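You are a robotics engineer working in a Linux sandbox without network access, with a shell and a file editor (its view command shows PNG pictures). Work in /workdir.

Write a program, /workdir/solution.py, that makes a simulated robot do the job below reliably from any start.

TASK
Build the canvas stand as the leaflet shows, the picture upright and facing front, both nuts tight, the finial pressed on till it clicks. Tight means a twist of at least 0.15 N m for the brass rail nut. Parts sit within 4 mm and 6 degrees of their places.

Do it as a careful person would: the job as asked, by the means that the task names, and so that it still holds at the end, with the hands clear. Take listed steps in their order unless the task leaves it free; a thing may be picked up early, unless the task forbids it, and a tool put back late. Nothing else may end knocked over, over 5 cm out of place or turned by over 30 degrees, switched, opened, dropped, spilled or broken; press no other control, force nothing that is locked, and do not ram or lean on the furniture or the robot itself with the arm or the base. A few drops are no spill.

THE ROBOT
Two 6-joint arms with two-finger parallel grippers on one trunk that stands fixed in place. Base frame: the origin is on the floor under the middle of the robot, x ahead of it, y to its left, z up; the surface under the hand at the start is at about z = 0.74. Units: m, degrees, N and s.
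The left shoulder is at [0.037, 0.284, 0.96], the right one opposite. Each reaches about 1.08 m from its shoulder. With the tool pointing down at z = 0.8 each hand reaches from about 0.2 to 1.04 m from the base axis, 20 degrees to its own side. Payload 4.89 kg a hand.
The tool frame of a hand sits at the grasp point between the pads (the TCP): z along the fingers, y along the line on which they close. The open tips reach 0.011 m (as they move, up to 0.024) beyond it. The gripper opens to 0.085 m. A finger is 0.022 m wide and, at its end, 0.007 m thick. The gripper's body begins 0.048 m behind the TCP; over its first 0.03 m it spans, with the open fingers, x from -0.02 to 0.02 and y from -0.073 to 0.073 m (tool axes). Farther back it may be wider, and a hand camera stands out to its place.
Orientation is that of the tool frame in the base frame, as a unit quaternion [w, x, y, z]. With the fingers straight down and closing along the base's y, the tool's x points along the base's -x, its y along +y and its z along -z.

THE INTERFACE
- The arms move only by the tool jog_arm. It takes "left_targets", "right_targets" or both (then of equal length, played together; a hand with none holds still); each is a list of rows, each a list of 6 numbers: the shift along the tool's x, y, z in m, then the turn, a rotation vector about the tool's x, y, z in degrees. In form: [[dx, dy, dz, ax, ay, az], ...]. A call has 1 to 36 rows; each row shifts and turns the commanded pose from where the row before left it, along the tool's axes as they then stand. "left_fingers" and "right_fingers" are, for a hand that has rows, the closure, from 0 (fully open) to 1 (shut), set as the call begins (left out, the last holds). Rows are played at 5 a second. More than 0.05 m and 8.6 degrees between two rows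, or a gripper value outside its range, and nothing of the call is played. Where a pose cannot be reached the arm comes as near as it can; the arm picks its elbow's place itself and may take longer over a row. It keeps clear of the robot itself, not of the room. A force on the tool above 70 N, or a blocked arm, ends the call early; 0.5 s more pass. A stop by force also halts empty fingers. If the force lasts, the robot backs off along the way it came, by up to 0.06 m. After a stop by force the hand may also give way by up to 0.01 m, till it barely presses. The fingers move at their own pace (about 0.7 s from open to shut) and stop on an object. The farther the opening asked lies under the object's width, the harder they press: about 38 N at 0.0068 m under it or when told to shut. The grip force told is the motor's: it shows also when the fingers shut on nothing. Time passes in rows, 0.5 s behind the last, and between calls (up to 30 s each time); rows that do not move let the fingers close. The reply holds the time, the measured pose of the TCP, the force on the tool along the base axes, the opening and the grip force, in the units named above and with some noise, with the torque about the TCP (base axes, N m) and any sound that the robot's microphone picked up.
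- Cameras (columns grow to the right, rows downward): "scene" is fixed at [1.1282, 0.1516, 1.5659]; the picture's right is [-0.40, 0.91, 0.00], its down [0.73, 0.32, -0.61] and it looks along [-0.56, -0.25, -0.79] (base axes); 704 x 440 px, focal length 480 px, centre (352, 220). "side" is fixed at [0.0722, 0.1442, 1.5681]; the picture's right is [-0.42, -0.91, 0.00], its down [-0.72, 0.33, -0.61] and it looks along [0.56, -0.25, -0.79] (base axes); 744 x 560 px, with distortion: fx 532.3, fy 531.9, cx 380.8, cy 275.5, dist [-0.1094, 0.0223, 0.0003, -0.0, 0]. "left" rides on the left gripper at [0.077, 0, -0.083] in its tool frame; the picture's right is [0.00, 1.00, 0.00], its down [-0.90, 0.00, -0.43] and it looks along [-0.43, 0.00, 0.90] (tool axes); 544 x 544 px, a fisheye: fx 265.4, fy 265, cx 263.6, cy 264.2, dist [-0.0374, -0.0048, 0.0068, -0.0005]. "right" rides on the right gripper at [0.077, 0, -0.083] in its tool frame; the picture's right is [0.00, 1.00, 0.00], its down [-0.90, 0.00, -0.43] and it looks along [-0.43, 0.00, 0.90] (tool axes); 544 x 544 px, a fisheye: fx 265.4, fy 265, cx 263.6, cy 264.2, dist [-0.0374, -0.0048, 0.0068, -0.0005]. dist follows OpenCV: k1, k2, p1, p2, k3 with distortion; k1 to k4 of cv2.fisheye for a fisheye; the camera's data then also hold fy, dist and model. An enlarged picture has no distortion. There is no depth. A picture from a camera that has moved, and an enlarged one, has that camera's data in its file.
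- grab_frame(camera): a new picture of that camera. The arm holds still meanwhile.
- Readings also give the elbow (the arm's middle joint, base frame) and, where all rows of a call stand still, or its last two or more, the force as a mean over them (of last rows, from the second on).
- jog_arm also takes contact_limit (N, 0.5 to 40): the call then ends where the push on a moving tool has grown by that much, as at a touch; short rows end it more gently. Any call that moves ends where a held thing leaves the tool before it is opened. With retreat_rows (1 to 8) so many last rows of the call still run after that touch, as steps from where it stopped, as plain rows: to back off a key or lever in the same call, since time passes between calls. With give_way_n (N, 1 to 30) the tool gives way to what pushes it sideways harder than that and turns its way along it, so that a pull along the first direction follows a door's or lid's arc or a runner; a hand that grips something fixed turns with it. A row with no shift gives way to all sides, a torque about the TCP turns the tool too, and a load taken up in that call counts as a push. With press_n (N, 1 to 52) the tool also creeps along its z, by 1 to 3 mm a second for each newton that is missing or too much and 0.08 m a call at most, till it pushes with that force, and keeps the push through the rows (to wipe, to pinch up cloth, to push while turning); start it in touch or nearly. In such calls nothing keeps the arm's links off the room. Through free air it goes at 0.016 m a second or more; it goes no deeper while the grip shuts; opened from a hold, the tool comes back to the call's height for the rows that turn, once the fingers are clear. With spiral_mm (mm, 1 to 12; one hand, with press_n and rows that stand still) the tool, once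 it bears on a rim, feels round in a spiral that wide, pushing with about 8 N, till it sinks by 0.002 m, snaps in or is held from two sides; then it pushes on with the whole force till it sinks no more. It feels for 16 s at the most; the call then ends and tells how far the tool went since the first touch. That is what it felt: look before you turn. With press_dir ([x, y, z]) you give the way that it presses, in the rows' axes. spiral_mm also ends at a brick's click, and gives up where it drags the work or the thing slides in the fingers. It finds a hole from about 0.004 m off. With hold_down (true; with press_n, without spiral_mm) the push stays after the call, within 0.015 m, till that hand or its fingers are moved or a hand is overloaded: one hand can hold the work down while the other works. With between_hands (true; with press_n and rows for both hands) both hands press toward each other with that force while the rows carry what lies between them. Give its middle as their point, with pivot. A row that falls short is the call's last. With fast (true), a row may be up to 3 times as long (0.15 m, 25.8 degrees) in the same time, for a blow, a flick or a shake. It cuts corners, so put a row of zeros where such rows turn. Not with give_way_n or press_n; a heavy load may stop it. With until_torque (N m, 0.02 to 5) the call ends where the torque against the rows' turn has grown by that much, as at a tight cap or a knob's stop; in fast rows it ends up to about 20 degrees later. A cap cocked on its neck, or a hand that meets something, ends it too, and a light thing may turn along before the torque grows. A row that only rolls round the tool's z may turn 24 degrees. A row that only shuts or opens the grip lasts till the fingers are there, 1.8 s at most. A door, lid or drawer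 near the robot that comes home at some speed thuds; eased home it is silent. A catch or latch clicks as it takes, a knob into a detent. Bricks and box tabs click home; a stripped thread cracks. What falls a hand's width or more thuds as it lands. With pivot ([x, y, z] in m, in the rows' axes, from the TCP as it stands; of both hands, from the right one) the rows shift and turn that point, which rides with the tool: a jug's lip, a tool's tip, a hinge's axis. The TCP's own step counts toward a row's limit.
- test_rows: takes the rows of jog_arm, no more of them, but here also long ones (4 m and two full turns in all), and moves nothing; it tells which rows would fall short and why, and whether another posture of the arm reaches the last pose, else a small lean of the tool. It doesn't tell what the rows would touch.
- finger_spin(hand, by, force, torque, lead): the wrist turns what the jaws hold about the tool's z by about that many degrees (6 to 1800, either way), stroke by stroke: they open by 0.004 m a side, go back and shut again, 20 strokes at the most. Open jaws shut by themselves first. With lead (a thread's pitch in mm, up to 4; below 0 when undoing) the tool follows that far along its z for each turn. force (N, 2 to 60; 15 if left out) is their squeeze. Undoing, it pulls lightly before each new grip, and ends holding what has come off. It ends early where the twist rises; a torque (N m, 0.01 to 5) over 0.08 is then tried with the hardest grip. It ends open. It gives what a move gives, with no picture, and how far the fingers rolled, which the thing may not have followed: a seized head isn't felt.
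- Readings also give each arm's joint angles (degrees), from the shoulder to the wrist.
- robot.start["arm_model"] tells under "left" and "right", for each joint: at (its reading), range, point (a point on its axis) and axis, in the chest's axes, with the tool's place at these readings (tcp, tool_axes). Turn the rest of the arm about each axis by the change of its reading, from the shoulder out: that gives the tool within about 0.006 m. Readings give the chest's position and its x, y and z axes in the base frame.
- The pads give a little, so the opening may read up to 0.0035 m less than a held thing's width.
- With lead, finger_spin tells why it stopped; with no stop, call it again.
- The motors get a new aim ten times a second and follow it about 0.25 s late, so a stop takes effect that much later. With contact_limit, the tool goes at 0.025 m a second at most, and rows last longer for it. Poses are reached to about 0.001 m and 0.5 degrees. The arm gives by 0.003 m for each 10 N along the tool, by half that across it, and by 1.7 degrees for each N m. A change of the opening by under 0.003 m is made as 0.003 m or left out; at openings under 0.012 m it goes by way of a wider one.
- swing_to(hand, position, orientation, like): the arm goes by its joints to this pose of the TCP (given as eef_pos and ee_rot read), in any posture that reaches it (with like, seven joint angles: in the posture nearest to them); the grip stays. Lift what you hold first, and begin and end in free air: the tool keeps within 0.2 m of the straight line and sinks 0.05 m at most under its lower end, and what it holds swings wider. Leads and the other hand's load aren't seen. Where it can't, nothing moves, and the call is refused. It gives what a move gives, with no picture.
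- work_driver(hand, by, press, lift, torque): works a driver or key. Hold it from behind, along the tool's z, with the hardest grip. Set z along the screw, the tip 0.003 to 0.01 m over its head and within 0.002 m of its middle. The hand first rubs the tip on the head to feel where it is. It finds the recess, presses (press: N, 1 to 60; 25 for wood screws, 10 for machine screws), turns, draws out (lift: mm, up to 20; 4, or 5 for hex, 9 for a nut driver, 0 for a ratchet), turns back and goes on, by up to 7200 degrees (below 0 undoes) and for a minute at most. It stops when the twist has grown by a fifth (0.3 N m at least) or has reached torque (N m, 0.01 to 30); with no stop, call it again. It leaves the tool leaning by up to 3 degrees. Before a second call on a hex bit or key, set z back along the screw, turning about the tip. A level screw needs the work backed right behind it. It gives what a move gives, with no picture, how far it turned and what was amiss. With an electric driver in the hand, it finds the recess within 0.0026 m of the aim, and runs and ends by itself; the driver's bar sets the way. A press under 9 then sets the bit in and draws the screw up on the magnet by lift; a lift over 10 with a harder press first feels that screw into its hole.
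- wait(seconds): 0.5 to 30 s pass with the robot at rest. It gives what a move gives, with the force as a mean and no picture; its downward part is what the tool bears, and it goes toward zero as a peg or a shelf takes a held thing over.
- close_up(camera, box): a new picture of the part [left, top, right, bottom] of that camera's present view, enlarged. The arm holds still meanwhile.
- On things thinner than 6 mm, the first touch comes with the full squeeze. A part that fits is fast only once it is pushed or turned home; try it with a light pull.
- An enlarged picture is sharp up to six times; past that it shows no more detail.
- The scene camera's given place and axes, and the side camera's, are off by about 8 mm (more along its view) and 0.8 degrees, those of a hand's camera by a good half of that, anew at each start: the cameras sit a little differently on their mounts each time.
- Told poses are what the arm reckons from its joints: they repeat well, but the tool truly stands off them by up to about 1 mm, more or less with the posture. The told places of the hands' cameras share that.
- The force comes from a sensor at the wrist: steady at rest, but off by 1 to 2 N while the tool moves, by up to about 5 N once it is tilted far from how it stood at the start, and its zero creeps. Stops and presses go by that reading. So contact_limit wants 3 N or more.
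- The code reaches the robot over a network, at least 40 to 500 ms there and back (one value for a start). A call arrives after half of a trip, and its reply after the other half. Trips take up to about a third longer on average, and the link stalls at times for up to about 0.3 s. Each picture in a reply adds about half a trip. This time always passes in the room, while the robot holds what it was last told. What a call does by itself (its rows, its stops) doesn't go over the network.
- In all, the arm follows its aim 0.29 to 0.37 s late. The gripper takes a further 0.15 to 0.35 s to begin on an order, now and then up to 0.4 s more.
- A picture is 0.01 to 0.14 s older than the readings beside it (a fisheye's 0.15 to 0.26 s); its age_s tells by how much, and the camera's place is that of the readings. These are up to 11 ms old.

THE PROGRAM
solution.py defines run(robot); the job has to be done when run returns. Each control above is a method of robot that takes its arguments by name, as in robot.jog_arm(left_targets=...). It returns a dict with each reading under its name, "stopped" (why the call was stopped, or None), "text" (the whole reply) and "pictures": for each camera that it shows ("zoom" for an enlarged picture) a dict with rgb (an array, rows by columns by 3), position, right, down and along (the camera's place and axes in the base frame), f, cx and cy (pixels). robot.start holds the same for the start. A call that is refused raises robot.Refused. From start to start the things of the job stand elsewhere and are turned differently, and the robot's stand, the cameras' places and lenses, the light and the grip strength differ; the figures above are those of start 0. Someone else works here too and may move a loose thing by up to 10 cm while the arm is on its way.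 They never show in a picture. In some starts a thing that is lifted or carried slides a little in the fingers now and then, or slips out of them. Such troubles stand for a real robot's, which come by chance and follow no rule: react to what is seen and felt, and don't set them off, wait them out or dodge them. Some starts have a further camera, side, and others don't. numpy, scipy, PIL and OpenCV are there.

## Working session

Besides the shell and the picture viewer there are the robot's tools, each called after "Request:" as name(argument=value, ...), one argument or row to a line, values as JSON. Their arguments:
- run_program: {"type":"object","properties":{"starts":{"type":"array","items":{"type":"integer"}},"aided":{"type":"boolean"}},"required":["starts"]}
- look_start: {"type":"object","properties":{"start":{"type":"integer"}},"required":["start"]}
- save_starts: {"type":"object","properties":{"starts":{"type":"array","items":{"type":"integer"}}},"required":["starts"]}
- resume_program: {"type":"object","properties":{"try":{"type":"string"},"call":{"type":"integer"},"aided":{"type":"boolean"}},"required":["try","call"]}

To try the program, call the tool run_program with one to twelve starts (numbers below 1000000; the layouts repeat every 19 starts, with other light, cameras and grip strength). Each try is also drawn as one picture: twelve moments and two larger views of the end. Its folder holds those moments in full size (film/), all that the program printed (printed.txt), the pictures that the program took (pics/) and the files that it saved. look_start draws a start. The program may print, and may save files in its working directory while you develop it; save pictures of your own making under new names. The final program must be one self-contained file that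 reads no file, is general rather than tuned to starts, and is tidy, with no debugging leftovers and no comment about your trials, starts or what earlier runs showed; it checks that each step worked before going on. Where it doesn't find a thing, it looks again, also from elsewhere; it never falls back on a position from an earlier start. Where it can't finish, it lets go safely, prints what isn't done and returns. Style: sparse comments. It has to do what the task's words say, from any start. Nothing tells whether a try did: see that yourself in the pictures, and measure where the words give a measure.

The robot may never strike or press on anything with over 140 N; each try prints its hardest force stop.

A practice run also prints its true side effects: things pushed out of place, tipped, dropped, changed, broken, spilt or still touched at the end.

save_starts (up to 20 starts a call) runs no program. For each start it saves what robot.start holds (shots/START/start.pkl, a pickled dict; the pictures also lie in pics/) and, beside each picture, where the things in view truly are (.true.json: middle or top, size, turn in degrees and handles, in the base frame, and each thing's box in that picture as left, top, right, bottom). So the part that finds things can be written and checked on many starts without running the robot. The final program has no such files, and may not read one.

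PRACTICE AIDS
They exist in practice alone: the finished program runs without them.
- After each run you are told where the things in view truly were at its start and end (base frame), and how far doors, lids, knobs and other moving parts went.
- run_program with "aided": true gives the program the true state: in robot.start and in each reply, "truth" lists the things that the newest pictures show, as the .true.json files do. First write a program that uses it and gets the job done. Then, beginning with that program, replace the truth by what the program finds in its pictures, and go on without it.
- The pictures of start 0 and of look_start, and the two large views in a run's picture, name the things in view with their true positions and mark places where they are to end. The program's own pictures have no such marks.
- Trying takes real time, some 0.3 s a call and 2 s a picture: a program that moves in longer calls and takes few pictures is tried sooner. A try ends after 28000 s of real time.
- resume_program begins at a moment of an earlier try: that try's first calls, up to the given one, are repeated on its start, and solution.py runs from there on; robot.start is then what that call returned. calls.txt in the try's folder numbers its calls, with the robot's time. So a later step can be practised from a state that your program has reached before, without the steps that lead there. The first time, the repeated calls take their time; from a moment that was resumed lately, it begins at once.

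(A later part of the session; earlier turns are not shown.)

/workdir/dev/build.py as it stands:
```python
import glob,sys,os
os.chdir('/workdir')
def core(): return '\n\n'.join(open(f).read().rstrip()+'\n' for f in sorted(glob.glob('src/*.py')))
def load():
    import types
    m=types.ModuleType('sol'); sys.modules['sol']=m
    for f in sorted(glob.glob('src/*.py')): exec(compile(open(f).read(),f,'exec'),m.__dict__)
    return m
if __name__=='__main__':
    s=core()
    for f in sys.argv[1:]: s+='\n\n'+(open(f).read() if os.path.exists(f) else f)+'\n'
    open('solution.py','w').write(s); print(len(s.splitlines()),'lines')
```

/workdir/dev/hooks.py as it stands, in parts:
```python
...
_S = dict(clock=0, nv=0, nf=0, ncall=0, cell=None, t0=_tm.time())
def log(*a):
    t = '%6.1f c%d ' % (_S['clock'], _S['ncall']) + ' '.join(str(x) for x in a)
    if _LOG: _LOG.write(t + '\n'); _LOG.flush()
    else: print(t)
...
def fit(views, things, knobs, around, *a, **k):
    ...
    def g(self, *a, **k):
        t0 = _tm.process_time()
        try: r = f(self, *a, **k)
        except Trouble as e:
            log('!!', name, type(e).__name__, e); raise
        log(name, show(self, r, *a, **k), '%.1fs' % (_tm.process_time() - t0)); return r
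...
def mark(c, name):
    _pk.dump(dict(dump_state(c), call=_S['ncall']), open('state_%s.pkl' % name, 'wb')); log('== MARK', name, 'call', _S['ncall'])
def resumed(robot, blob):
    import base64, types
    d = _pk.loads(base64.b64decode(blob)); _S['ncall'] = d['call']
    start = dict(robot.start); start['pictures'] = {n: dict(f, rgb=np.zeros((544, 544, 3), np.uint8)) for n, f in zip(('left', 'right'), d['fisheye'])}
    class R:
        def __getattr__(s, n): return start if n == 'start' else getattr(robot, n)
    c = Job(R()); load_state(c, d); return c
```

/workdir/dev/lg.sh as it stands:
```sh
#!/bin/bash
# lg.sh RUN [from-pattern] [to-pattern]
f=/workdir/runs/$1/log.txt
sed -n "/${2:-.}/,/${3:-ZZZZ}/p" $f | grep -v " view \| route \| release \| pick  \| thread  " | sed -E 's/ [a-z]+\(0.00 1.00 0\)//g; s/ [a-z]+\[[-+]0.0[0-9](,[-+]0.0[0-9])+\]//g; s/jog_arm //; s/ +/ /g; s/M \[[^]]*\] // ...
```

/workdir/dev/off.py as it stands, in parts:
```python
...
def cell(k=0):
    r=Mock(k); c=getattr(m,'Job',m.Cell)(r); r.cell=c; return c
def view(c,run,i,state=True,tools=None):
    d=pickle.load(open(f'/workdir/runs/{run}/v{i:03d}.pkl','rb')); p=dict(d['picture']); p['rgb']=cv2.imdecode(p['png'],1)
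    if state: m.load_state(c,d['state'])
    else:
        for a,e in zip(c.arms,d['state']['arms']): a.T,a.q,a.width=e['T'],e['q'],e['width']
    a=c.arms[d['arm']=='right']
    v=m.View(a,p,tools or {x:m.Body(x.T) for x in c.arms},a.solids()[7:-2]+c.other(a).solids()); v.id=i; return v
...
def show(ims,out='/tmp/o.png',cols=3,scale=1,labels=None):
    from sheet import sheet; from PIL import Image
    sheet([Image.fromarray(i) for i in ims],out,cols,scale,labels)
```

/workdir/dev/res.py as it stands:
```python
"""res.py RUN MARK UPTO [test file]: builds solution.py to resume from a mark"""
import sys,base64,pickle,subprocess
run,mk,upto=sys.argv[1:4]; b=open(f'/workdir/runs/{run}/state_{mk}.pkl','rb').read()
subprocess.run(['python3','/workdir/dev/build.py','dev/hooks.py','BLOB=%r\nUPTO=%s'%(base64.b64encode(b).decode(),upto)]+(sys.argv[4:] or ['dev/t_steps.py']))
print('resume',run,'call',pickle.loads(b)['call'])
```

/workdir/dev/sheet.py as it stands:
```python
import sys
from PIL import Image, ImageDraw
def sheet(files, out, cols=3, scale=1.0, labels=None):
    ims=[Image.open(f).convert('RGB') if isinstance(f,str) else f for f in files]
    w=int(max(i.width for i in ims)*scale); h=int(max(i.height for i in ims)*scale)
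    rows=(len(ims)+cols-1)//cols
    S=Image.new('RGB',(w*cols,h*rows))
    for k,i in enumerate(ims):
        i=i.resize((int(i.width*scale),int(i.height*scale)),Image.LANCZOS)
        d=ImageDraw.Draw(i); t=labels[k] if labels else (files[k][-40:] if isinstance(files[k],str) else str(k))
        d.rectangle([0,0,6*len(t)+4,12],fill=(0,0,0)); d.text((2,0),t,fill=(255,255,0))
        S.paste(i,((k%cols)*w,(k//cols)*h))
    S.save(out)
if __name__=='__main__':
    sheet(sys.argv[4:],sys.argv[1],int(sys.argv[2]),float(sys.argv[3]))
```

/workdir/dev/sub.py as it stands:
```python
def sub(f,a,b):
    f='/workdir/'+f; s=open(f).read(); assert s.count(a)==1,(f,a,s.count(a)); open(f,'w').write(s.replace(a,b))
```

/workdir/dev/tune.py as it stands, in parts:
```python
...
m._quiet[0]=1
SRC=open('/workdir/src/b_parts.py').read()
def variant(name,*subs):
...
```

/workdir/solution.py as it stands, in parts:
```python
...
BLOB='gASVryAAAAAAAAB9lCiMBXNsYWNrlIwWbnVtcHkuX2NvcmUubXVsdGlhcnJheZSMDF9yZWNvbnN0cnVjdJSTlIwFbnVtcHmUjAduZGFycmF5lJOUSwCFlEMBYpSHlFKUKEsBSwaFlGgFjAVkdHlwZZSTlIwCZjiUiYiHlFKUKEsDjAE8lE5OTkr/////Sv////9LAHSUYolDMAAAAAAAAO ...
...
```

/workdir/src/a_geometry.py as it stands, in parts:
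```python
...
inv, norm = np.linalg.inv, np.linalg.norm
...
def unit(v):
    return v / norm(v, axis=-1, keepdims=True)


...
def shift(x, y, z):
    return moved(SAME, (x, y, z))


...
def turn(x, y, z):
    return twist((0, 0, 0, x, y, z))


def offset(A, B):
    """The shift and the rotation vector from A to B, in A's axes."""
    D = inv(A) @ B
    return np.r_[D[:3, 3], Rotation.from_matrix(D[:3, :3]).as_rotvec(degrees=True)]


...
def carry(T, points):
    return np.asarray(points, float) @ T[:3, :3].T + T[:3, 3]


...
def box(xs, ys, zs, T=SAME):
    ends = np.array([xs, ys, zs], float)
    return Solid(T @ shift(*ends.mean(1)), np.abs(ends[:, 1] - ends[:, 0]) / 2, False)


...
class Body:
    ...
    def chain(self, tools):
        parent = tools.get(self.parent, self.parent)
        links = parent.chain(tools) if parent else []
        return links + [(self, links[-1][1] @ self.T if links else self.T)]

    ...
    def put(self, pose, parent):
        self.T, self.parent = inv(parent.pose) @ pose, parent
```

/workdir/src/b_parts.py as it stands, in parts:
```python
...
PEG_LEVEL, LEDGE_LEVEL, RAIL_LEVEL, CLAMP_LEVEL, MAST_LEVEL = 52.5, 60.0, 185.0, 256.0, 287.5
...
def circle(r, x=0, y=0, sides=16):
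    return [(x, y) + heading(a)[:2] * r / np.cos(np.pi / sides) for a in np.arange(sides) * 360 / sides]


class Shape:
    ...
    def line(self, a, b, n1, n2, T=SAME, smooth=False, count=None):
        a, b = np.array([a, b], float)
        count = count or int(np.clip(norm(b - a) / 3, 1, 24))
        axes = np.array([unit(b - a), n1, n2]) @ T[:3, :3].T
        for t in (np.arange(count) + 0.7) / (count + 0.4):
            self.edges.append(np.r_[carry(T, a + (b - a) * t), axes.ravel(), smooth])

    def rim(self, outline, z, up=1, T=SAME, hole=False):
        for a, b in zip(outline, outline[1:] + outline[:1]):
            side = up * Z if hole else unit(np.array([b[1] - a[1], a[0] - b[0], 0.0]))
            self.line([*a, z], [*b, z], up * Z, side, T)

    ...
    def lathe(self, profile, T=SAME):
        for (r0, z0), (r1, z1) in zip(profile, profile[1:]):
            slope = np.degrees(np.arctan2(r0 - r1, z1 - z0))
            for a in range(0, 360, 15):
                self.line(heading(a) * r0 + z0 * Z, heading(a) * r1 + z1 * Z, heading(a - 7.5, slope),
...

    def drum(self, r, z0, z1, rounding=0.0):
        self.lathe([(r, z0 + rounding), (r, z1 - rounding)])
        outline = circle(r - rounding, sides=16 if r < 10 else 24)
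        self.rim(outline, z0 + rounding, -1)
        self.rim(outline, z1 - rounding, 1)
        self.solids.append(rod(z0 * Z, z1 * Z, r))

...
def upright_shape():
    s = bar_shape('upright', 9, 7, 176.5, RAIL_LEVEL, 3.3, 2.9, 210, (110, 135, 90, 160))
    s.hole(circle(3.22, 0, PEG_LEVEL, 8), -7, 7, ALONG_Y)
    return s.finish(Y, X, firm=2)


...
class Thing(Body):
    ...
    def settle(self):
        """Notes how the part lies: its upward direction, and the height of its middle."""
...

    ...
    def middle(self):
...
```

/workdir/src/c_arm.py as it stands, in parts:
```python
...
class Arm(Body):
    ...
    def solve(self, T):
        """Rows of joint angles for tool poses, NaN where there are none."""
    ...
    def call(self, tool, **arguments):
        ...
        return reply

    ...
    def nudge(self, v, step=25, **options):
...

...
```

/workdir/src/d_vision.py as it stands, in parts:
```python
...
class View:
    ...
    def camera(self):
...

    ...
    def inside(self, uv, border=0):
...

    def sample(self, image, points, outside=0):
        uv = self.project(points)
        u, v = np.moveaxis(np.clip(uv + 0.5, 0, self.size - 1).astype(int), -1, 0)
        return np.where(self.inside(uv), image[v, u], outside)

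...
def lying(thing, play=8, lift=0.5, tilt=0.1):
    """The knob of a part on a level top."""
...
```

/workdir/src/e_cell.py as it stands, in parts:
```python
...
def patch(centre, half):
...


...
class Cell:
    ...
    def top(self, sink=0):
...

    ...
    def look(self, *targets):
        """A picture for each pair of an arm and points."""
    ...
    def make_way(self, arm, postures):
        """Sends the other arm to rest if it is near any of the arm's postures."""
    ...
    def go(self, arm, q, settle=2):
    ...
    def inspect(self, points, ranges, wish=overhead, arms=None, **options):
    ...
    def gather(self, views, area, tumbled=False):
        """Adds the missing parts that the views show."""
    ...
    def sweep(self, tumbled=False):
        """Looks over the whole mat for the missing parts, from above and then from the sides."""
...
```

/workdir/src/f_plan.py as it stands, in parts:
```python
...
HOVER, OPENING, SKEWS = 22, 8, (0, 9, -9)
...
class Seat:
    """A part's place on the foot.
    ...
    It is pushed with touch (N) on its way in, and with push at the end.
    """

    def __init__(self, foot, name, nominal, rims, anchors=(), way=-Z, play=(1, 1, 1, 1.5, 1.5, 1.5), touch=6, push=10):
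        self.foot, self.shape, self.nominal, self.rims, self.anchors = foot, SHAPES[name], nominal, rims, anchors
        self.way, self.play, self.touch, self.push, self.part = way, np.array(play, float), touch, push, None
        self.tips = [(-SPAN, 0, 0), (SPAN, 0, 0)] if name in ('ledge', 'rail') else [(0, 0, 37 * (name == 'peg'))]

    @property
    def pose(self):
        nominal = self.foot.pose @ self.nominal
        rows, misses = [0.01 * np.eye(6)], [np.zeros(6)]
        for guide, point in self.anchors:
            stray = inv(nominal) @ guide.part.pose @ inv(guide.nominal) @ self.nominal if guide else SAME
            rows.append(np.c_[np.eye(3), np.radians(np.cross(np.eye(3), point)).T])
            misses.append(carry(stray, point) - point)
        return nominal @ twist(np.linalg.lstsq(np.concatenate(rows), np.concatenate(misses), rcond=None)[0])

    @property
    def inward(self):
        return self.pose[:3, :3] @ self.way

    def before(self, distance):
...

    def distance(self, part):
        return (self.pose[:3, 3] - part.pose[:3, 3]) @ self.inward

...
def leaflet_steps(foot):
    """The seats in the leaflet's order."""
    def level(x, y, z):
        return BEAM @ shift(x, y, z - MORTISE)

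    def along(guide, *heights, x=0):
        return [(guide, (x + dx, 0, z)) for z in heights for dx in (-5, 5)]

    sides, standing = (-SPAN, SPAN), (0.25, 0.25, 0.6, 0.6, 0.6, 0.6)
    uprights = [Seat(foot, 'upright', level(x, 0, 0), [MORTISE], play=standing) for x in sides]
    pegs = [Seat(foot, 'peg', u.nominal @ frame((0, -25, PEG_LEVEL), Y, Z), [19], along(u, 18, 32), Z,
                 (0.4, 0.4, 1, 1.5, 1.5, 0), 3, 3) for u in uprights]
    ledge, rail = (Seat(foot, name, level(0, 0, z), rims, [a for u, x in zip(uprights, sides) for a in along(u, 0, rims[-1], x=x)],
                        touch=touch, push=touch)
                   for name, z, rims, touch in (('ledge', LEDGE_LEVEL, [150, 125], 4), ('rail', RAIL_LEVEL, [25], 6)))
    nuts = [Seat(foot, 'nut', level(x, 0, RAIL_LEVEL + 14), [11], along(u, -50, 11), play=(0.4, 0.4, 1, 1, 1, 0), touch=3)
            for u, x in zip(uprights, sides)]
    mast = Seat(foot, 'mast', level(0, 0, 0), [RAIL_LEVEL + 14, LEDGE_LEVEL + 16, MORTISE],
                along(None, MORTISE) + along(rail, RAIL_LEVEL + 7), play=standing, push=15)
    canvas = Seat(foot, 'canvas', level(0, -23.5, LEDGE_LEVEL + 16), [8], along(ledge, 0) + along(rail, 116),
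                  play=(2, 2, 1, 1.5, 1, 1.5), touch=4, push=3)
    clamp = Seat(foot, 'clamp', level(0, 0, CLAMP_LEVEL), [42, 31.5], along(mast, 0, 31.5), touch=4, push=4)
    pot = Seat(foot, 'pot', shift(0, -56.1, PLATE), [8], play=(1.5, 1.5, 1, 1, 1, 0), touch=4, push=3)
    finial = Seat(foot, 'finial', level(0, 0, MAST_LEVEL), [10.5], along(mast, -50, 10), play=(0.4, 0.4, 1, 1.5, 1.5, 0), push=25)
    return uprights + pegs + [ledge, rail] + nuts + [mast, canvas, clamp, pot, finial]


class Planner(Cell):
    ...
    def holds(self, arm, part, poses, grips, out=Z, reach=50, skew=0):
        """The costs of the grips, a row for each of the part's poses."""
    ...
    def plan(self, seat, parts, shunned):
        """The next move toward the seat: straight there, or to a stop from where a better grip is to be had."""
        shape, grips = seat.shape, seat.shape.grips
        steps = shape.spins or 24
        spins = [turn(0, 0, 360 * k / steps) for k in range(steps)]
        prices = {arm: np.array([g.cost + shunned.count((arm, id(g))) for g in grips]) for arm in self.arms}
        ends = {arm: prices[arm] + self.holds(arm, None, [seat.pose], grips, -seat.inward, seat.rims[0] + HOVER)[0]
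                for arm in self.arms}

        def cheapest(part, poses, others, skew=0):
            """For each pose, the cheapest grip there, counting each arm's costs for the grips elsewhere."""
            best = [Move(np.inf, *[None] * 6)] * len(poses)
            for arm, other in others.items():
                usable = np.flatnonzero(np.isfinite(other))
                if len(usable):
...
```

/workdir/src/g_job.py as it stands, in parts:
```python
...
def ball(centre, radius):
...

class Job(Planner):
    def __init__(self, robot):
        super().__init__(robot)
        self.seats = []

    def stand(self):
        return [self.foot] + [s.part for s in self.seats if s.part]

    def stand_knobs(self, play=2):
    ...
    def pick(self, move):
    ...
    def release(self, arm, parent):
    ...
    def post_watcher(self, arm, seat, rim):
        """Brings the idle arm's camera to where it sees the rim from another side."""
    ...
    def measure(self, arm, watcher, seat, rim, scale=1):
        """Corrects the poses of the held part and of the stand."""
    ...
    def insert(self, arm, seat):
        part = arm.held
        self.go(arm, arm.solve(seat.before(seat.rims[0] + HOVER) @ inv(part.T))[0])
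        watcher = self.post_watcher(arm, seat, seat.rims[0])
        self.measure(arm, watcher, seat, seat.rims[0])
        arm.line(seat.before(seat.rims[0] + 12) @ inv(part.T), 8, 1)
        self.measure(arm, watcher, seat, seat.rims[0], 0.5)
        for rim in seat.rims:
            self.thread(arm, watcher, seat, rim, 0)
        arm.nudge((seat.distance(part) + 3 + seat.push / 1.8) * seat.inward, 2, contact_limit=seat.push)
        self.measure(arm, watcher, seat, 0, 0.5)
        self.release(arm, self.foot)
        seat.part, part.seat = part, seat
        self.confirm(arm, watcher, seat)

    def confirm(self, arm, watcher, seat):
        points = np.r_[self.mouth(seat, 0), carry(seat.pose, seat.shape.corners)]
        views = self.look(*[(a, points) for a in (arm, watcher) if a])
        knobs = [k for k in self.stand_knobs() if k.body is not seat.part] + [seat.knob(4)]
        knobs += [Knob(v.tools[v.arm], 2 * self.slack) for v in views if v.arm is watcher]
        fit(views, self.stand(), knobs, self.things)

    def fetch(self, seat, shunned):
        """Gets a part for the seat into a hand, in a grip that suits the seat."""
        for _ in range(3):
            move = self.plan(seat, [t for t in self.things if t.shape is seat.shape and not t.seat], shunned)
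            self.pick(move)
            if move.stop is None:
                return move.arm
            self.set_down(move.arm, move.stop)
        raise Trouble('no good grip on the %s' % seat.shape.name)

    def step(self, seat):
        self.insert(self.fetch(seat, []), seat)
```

```bash
cd /workdir && python3 - <<'EOF'
import sys; sys.path.insert(0,'dev')
from sub import sub
sub('src/b_parts.py',"176.5, RAIL_LEVEL, 3.3, 2.9","176, RAIL_LEVEL, 3, 2.9")
sub('src/b_parts.py','''    def drum(self, r, z0, z1, rounding=0.0):
        self.lathe([(r, z0 + rounding), (r, z1 - rounding)])
        outline = circle(r - rounding, sides=16 if r < 10 else 24)
        self.rim(outline, z0 + rounding, -1)
        self.rim(outline, z1 - rounding, 1)''','''    def drum(self, r, z0, z1):
        self.lathe([(r, z0), (r, z1)])
        outline = circle(r, sides=16 if r < 10 else 24)
        self.rim(outline, z0, -1)
        self.rim(outline, z1, 1)''')
sub('src/f_plan.py','''        ends = {arm: prices[arm] + self.holds(''','''        askew = np.array([np.inf if shape.name in ('nut', 'finial') and g.T[2, 2] > -0.99 else 0 for g in grips])
        ends = {arm: prices[arm] + askew + self.holds(''')
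sub('src/f_plan.py','''[150, 125], 4)''','''[125], 4)''')
sub('src/g_job.py','''    def fetch(self, seat, shunned):''','''    def refind(self, part):
        """Looks for a part that was moved or has fallen: round where it was, and then all over the mat."""
        centre, reach = np.r_[part.middle[:2], self.table.T[2, 3]], 130 + part.shape.radius
        area = box((-140, 140), (-140, 140), (-1, 1), shift(*centre[:2], 0))
        views = [self.inspect(patch(centre, reach), (380, 330, 450), aim=18)]
        self.things.remove(part)
        self.gather(views, area, True)
        self.sweep(True)

    def fetch(self, seat, shunned):''')
sub('src/g_job.py','''            self.pick(move)
''','''            try:
                self.pick(move)
            except Missing:
                self.refind(move.part)
                continue
''')
EOF
cat > /tmp/t.py <<'EOF'
def run(robot):
  try:
    c = resumed(robot, BLOB); seat = c.seats[6]
    arm = c.fetch(seat, []); part = arm.held
    c.go(arm, arm.solve(seat.before(seat.rims[0] + HOVER) @ inv(part.T))[0])
    watcher = c.post_watcher(arm, seat, seat.rims[0])
    c.measure(arm, watcher, seat, seat.rims[0])
    for d in (12, 4):
        arm.line(seat.before(seat.rims[0] + d) @ inv(part.T), 4, 1)
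        c.measure(arm, watcher, seat, seat.rims[0], 0.5)
    arm.line(seat.before(seat.rims[0] + 2) @ inv(part.T), 2)
    arm.nudge(16 * seat.inward, 1, contact_limit=4)
    c.measure(arm, watcher, seat, seat.rims[0], 0.5)
    mark(c, 'a')
    rolls = arm.solve([arm.T @ turn(0, 0, a) for a in range(-180, 180, 20)])
    c.make_way(arm, rolls[np.isfinite(rolls).all(1)])
    arm.held = None; part.put(part.pose, c.foot)
    for k in range(3):
        r = c.call('finger_spin', hand=arm.name, by=1440, force=15, torque=0.25, lead=1); log(r['text'], offset(seat.pose, arm.T))
        c.look((arm, ball(part.middle, 25)))
  except Exception as e:
    log(_tb.format_exc()); print('EXC', repr(e))
EOF
python3 dev/res.py 017_start0 6 6 /tmp/t.py
```

```text
1643 lines
resume 017_start0 call 283
```

Request:
resume_program(
  try="017_start0",
  call=283,
)

```text
start 0: the program ran to its end; ended at 820 s after 36 calls; force stops 0; side effects: none; picture: runs/018_start0/film.png
truly, at the start (base frame, m): easel foot middle [0.594, -0.184, 0.767], turned -178.0 degrees; easel upright middle [0.741, -0.134, 0.747], turned 175.0 degrees; ledge peg middle [0.665, -0.021, 0.758], turned 99.0 degrees; easel upright middle [0.795, -0.171, 0.747], turned -176.0 degrees; ledge peg middle [0.49, 0.024, 0.758], turned 22.0 degrees; canvas ledge middle [0.406, -0.16, 0.751], turned -90.0 degrees; easel top rail middle [0.915, -0.095, 0.747], turned 84.0 degrees; easel mast middle [0.839, -0.168, 0.746], turned 180.0 degrees; little sunset canvas middle [0.31, -0.187, 0.838], turned 65.0 degrees; canvas clamp middle [0.299, -0.039, 0.752], turned -119.0 degrees; blue dipper pot middle [0.404, -0.01, 0.765], turned -62.0 degrees; brass rail nut middle [0.626, -0.018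, 0.747], turned -102.0 degrees; brass rail nut middle [0.55, -0.034, 0.747], turned 113.0 degrees; mast finial middle [0.47, -0.05, 0.752], turned -63.0 degrees; leaflet middle [0.6, -0.39, 0.873], turned -180.0 degrees; slotted canvas block middle [0.31, -0.187, 0.756], turned -115.0 degrees
truly, at the end (base frame, m): easel foot middle [0.593, -0.187, 0.767], turned -178.0 degrees; easel upright middle [0.677, -0.23, 0.865], turned -178.0 degrees; ledge peg middle [0.512, -0.219, 0.814], turned -180.0 degrees; easel upright middle [0.513, -0.236, 0.865], turned -178.0 degrees; canvas ledge middle [0.594, -0.214, 0.833], turned -178.0 degrees; easel top rail middle [0.596, -0.25, 0.951], turned 2.0 degrees; easel mast middle [0.839, -0.168, 0.746], turned 180.0 degrees; little sunset canvas middle [0.31, -0.187, 0.838], turned 65.0 degrees; canvas clamp middle [0.299, -0.039, 0.752], turned -119.0 degrees; blue dipper pot middle [0.404, -0.01, 0.765], turned -62.0 degrees; brass rail nut middle [0.677, -0.248, 0.965], turned 10.0 degrees; brass rail nut middle [0.55, -0.034, 0.747], turned 113.0 degrees; mast finial middle [0.47, -0.05, 0.752], turned -63.0 degrees; leaflet middle [0.6, -0.39, 0.873], turned -180.0 degrees; leaflet middle [0.555, -0.589, 0.873], turned 0.0 degrees; red tape gun middle [1.04, -0.163, 0.769], turned -90.0 degrees
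truly, parts that move: brown carton right wall turns from 90 (shut) to 0 (open) degrees: 2 at the start, 2 to 2 on the way, 2 at the end
```

```bash
cd /workdir && W=420 dev/lg.sh 018_start0 | grep -v "^left_\|^right_\|^chest\|^clock\|^left j\| foot\[\| fit " ; python3 - <<'EOF'
import sys; sys.path.insert(0,'/workdir/dev')
from off import *
import glob
c=cell(0); ids=sorted(int(f[-7:-4]) for f in glob.glob('/workdir/runs/018_start0/v*.pkl'))
fs=sorted(glob.glob('/workdir/runs/018_start0/f0*.jpg'))[-4:]
show([cv2.resize(cv2.imread(f)[...,::-1],(544,544)) for f in fs]+[cv2.resize(view(c,'018_start0',i).raw,(544,544)) for i in ids[-3:-1]],cols=3,scale=.9)
EOF
```

```text
 0.0 c283 plan nut right cost 1.2 w 26 at [ 0. 0. 28.] z [-0. 0. -1.] cam [-0.7 -0.7 -0. ] skew 0 stop False
 594.7 c284 r 1 d [0 0 0] {'right_fingers': 0.59} -> [ 578.2 -263.9 1038.5] F [0.9 0.1 0.1] w 35.9/0 
 599.5 c285 l 20 d [ -69.8 478.3 -516. ] -> [ 528.5 584.9 1244.5] F [-0.2 0. 0.4] w 65.1/0 
 602.7 c286 r 12 d [-108.4 205.1 236.8] -> [628.1 -17.9 838.9] F [ 0.3 -0.1 1. ] w 35.9/0 
 602.7 c287 
 602.7 c287 nut[+1.74,+0.01,-0.02,-0.00,-0.00,+0.00]
 602.7 c287 !! sight Missing the nut is not where it was
 602.7 c287 !! pick Missing the nut is not where it was
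 602.7 c287 vantage right [ 29. 25. 76. 107. 94. -21.]
 608.3 c288 r 8 d [ -10.7 27.4 -200. ] -> [ 606.1 10.5 1037.3] F [ 0.7 -0.2 -0.2] w 35.9/0 
 608.3 c289 locate nut [1] (0.84 0.98 42) [546.5 9.4 747.3] [1.0, 0.0, -0.0] [-0. 0. 1.]
 608.3 c289 plan nut right cost 0.9 w 26 at [ 0. 0. 28.] z [-0. -0. -1.] cam [ 0. -1. 0.] skew 0 stop False
 610.0 c290 r 1 d [0 0 0] {'right_fingers': 0.59} -> [ 605.5 10.3 1037.1] F [ 0.4 -0.2 0. ] w 35.9/0 
 612.4 c291 r 8 d [ 26.4 69.7 195. ] -> [546.7 9.5 837.2] F [ 0.3 -0.3 0.3] w 35.9/0 
 612.4 c292 nut[+0.09,-0.02,+0.14,-0.00,+0.00,-0.00]
 612.4 c292 sight 0.1
 614.3 c293 r 4 d [-0. 0.1 41.9] -> [546.7 9.2 795.8] F [0.3 0. 0.8] w 35.9/0 
 614.3 c294 nut[+0.44,+0.15,+0.30,+0.00,+0.00,-0.00]
 614.3 c294 sight 0.5
 616.7 c295 r 7 d [-0.1 0.3 27.3] {'lim': 6} -> [546.9 9.3 768.2] F [ 0.7 -0.5 0.6] w 35.9/0 
 618.8 c296 r 1 d [0 0 0] {'right_fingers': 0.77} -> [547. 9.4 768.5] F [ 0.3 -0.5 0.7] w 26.5/37 
 620.6 c297 r 5 d [ 0. 0.3 -50. ] -> [546.7 9. 818.2] F [0.6 0.2 0. ] w 26.5/37 
 628.6 c298 r 36 d [-124.6 -136.8 -225.4] -> [ 678.1 -253.9 1019.1] F [ 0.5 -0.1 0.5] w 26.5/37 
 629.6 c299 r 1 d [-0. 0. 0.] -> [ 678. -253.9 1019.2] F [ 0.6 -0.2 0.4] w 26.5/37 
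 629.6 c299 vantage left [ 27. 25. 101. 179. 68. 82.]
 635.6 c300 l 22 d [ 423.5 -465.3 293.5] -> [ 615.3 -116.2 1059.9] F [ 0.9 -5.5 -2.3] w 65.1/0 
 635.6 c302 measure seat->part [ 0.72 -1.66 33.49 0.91 -0.54 0.31] foot [ 594.4 -186.1 -0.3]
 637.8 c303 r 4 d [-1.3 1.8 10.5] -> [ 678.9 -254.1 1009.3] F [ 0.6 -0.3 0.1] w 26.5/37 
 637.8 c305 measure seat->part [ 0.61 -0.06 23.5 0.3 -0.26 -0.11] foot [ 594.3 -186.6 -0.1]
 639.9 c306 r 4 d [0. 0.5 8.5] -> [ 679.2 -254.1 1000.6] F [ 0.6 -0.2 0.5] w 26.5/37 
 639.9 c308 measure seat->part [-0.92 0.66 15.03 -0.51 -0.09 -0.06] foot [ 594.3 -186.6 -0.1]
 641.6 c309 r 2 d [-0.1 -1.3 2. ] -> [ 678.8 -252.1 998.6] F [0.5 0.3 0.3] w 26.5/37 
 644.7 c310 r 17 d [-0.4 0. 16. ] {'lim': 4} -> [ 678.8 -251.1 991.7] F [ 0.4 -0.2 1.1] w 26.5/38 row 12 TOUCH
 644.7 c312 measure seat->part [-0.04 0.28 6.21 0.11 -0.27 -0.06] foot [ 594.4 -186.7 -0.1]
 644.7 c312 == MARK a call 312
 650.5 c313 l 22 d [-430.6 444.5 -327.7] -> [ 528.3 584.1 1245. ] F [ 0.4 -1. 0.5] w 65.1/0 
 716.0 c314 finger_spin r 1 d [0 0 0] {'hand': 'right', 'by': 1440, 'force': 15, 'torque': 0.25, 'lead': 1} -> [ 677.3 -250.8 989.2] F [1. 0.1 0.4] w 40.2/0 fingers rolled: 920.0 strokes: 6
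 716.0 c314 clock: 716.0
fingers rolled: 920.0
strokes: 6 [ 1.4 0.4 31.9 38.9 -174.8 1.4]
 781.8 c316 finger_spin r 1 d [0 0 0] {'hand': 'right', 'by': 1440, 'force': 15, 'torque': 0.25, 'lead': 1} -> [ 677.8 -251.5 986.5] F [ 0.6 -0.2 0.9] w 40.2/0 fingers rolled: 900.0 strokes: 6
 781.8 c316 clock: 781.8
fingers rolled: 900.0
strokes: 6 [ 1. 1.5 29.4 39.1 -174.9 -0.3]
 819.8 c318 finger_spin r 1 d [0 0 0] {'hand': 'right', 'by': 1440, 'force': 15, 'torque': 0.25, 'lead': 1} -> [ 678.3 -250.6 986.5] F [1.1 0. 0.7] w 39.4/0 fingers rolled: 310.0 strokes: 4 stopped: the twist at the wrist rose to the torque asked for
 819.8 c318 clock: 819.8
fingers rolled: 310.0
strokes: 4
stopped: the twist at the wrist rose to the torque asked for [ 0.5 0.7 29.3 110.5 -141.5 -0.8]
```

View /tmp/o.png

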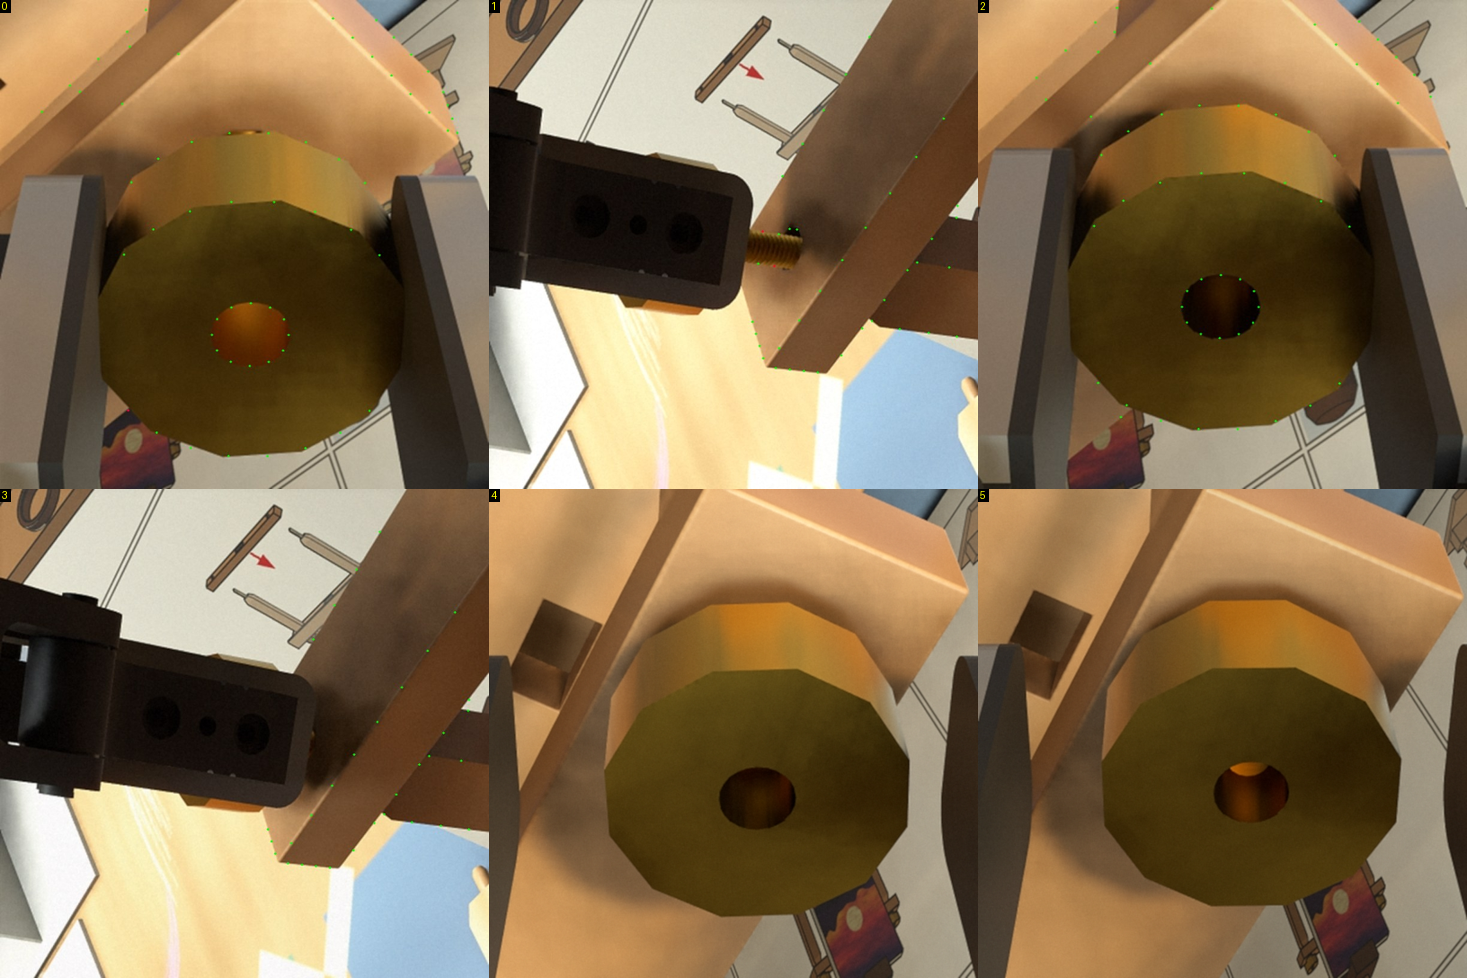

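```bash
cd /workdir && python3 - <<'EOF'
import sys,json,glob; sys.path.insert(0,'/workdir/dev')
from PIL import Image
from sheet import sheet
ims=[];lab=[]
for k in range(0,19):
    for cam in ('scene','side'):
        f=f'shots/{k}/pics/000_{cam}.true.json'
        try: T=json.load(open(f))['things']
        except Exception: continue
        for t in T:
            if 'sunset' in t['name']:
                l,tp,r,b=t['box']; ims.append(Image.open(f.replace('.true.json','.png')).crop((l-5,tp-5,r+5,b+5)).resize((150,190))); lab.append(f"{k} {cam} {t['yaw']}")
sheet(ims,'/tmp/o.png',9,1,lab)
EOF
```

```text
(no output)
```

View /tmp/o.png

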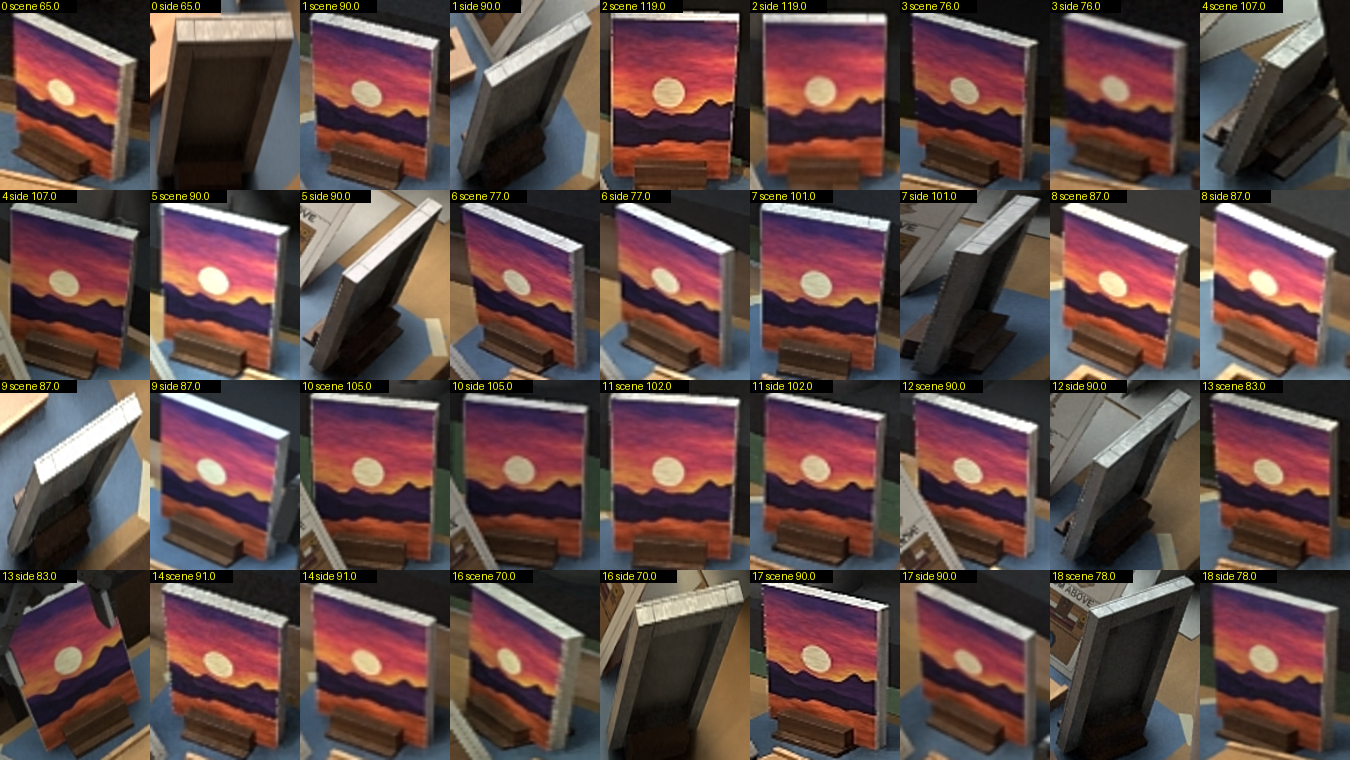

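```bash
cd /workdir && python3 - <<'EOF'
import sys; sys.path.insert(0,'dev')
from sub import sub
sub('src/f_plan.py','''[125], 4)''','''[150, 125], 4)''')
sub('src/f_plan.py','''    def distance(self, part):''','''    @property
    def hover(self):
        """Where the part waits to be measured. The canvas keeps off the rail that it will lean on."""
        return self.before(self.rims[0] + HOVER) @ shift(0, -18 * (self.shape.name == 'canvas'), 0)

    def distance(self, part):''')
sub('src/f_plan.py','''nuts = [Seat(foot, 'nut', level(x, 0, RAIL_LEVEL + 14), [11], along(u, -50, 11), play=(0.4, 0.4, 1, 1, 1, 0), touch=3)''',
'''nuts = [Seat(foot, 'nut', level(x, 0, RAIL_LEVEL + 14), [11], along(u, -50, 11), play=(0.4, 0.4, 1, 1, 1, 0), touch=4, push=4)''')
sub('src/g_job.py','''        self.go(arm, arm.solve(seat.before(seat.rims[0] + HOVER) @ inv(part.T))[0])
''','''        self.go(arm, arm.solve(seat.hover @ inv(part.T))[0])
''')
sub('src/g_job.py','''        arm.nudge((seat.distance(part) + 3 + seat.push / 1.8) * seat.inward, 2, contact_limit=seat.push)
        self.measure(arm, watcher, seat, 0, 0.5)
        self.release(arm, self.foot)
''','''        if seat.shape.name == 'nut':
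            self.screw(arm, seat)
            watcher = None
        else:
            arm.nudge((seat.distance(part) + 3 + seat.push / 1.8) * seat.inward, 2, contact_limit=seat.push)
            self.measure(arm, watcher, seat, 0, 0.5)
            self.release(arm, self.foot)
''')
sub('src/g_job.py','''    def confirm(self''','''    def screw(self, arm, seat):
        rolls = arm.solve([arm.T @ turn(0, 0, a) for a in range(0, 360, 20)])
        self.make_way(arm, rolls[np.isfinite(rolls).all(1)])
        nut, arm.held = arm.held, None
        nut.put(seat.pose, self.foot)
        for _ in range(5):
            reply = self.call('finger_spin', hand=arm.name, by=1800, force=15, torque=0.25, lead=1)
            if 'torque asked' in (reply['stopped'] or ''):
                break
        arm.line(arm.T @ shift(0, 0, -70), 12, 1)

    def orient(self, canvas):
        """Turns the canvas's frame so that the picture is on its front, with the purple sky at the top."""
        T = canvas.pose
        side = np.sign((self.foot.middle - canvas.middle) @ T[:3, 1] + 1e3 * T[2, 1])
        normal = unit(side * T[:3, 1] + 0.7 * Z)
        view = self.inspect(carry(T, canvas.shape.corners), (300, 360, 430), lambda ways, tools: 4 * (1 - ways @ normal),
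                            ignore=[canvas])
        fit([view], [canvas], [lying(canvas)], self.things)
        shown, upright = picture(view, canvas)
        facing_front = carry(inv(canvas.pose), view.camera[:3, 3])[1] < 0
        flips = turn(0, 180 * (shown and not upright), 180 * (shown != facing_front))
        canvas.T = canvas.T @ shift(*canvas.shape.middle) @ flips @ shift(*-canvas.shape.middle)
        canvas.settle()

    def confirm(self''')
sub('src/g_job.py','''class Job(Planner):''','''def picture(view, canvas):
    """Whether the view shows the canvas's painted face, and whether its sky is at the canvas's top."""
    T = canvas.chain(view.tools)[-1][1]
    y = 8 * np.sign(carry(inv(T), view.camera[:3, 3])[1])
    points = carry(T, [[(x, y, z) for x in range(-56, 57, 8)] for z in (12, 24, 60, 120, 156, 168)])
    r, g, b = np.moveaxis(view.sample(view.rgb, points.reshape(6, -1, 3, ), np.nan), -1, 0)
    total = r + g + b + 20
    return np.nanmedian((r + b - 2 * g) / total) > 0.12, np.nanmedian(((b - g) / total)[4:]) > np.nanmedian(((b - g) / total)[:2])


class Job(Planner):''')
sub('src/g_job.py','''points.reshape(6, -1, 3, ), np.nan)''','''points, np.nan)''')
sub('src/d_vision.py','''        return np.where(self.inside(uv), image[v, u], outside)''','''        return np.where(self.inside(uv).T, image[v, u].T, outside).T''')
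sub('src/g_job.py','''        self.insert(self.fetch(seat, []), seat)''','''        if seat.shape.name == 'canvas':
            self.orient(next(t for t in self.things if t.shape is seat.shape))
        self.insert(self.fetch(seat, []), seat)''')
open('dev/hooks.py','a').write('''
_pic = picture
def picture(view, canvas):
    r = _pic(view, canvas); log('picture', view.id, r); return r
''')
EOF
cat > /tmp/t.py <<'EOF'
def run(robot):
  try:
    c = resumed(robot, BLOB); seat = c.seats[6]; arm = c.arms[1]
    part, arm.held = arm.held, None; part.put(seat.pose, c.foot); seat.part, part.seat = part, seat
    _S['ncall'] = 318
    arm.line(arm.T @ shift(0, 0, -70), 12, 1); c.confirm(arm, None, seat); mark(c, 7)
    for k, seat in enumerate(c.seats):
        if not seat.part:
            c.step(seat); mark(c, k + 1)
  except Exception as e:
    log(_tb.format_exc()); print('EXC', repr(e))
EOF
python3 dev/res.py 018_start0 a 6 /tmp/t.py; tail -3 runs/018_start0/calls.txt
```

```text
1682 lines
resume 018_start0 call 312
317 781.9 s close_up
318 819.8 s finger_spin
319 820.0 s close_up
```

Request:
resume_program(
  try="018_start0",
  call=318,
)

```text
start 0: the program ran to its end; ended at 1408 s after 221 calls; force stops 0; side effects: none; picture: runs/019_start0/film.png
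truly, at the start (base frame, m): easel foot middle [0.594, -0.184, 0.767], turned -178.0 degrees; easel upright middle [0.741, -0.134, 0.747], turned 175.0 degrees; ledge peg middle [0.665, -0.021, 0.758], turned 99.0 degrees; easel upright middle [0.795, -0.171, 0.747], turned -176.0 degrees; ledge peg middle [0.49, 0.024, 0.758], turned 22.0 degrees; canvas ledge middle [0.406, -0.16, 0.751], turned -90.0 degrees; easel top rail middle [0.915, -0.095, 0.747], turned 84.0 degrees; easel mast middle [0.839, -0.168, 0.746], turned 180.0 degrees; little sunset canvas middle [0.31, -0.187, 0.838], turned 65.0 degrees; canvas clamp middle [0.299, -0.039, 0.752], turned -119.0 degrees; blue dipper pot middle [0.404, -0.01, 0.765], turned -62.0 degrees; brass rail nut middle [0.626, -0.018, 0.747], turned -102.0 degrees; brass rail nut middle [0.55, -0.034, 0.747], turned 113.0 degrees; mast finial middle [0.47, -0.05, 0.752], turned -63.0 degrees; leaflet middle [0.6, -0.39, 0.873], turned -180.0 degrees; slotted canvas block middle [0.31, -0.187, 0.756], turned -115.0 degrees
truly, at the end (base frame, m): easel foot middle [0.593, -0.187, 0.767], turned -178.0 degrees; easel upright middle [0.676, -0.23, 0.865], turned -179.0 degrees; easel upright middle [0.513, -0.235, 0.865], turned -178.0 degrees; canvas ledge middle [0.594, -0.214, 0.833], turned -178.0 degrees; easel top rail middle [0.595, -0.249, 0.951], turned 2.0 degrees; easel mast middle [0.595, -0.241, 0.909], turned -178.0 degrees; little sunset canvas middle [0.592, -0.222, 0.927], turned -178.0 degrees; canvas clamp middle [0.594, -0.248, 1.019], turned -178.0 degrees; blue dipper pot middle [0.591, -0.131, 0.781], turned 119.0 degrees; brass rail nut middle [0.677, -0.248, 0.965], turned 10.0 degrees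; brass rail nut middle [0.514, -0.253, 0.965], turned -150.0 degrees; mast finial middle [0.595, -0.269, 1.057], turned 119.0 degrees; leaflet middle [0.6, -0.39, 0.873], turned -180.0 degrees; leaflet middle [0.555, -0.589, 0.873], turned 0.0 degrees
truly, parts that move: brown carton right top flap turns from 90 (shut) to 0 (open) degrees: -0 at the start, -0 to -0 on the way, -0 at the end; brown carton right wall turns from 90 (shut) to 0 (open) degrees: 2 at the start, 2 to 2 on the way, 2 at the end
```

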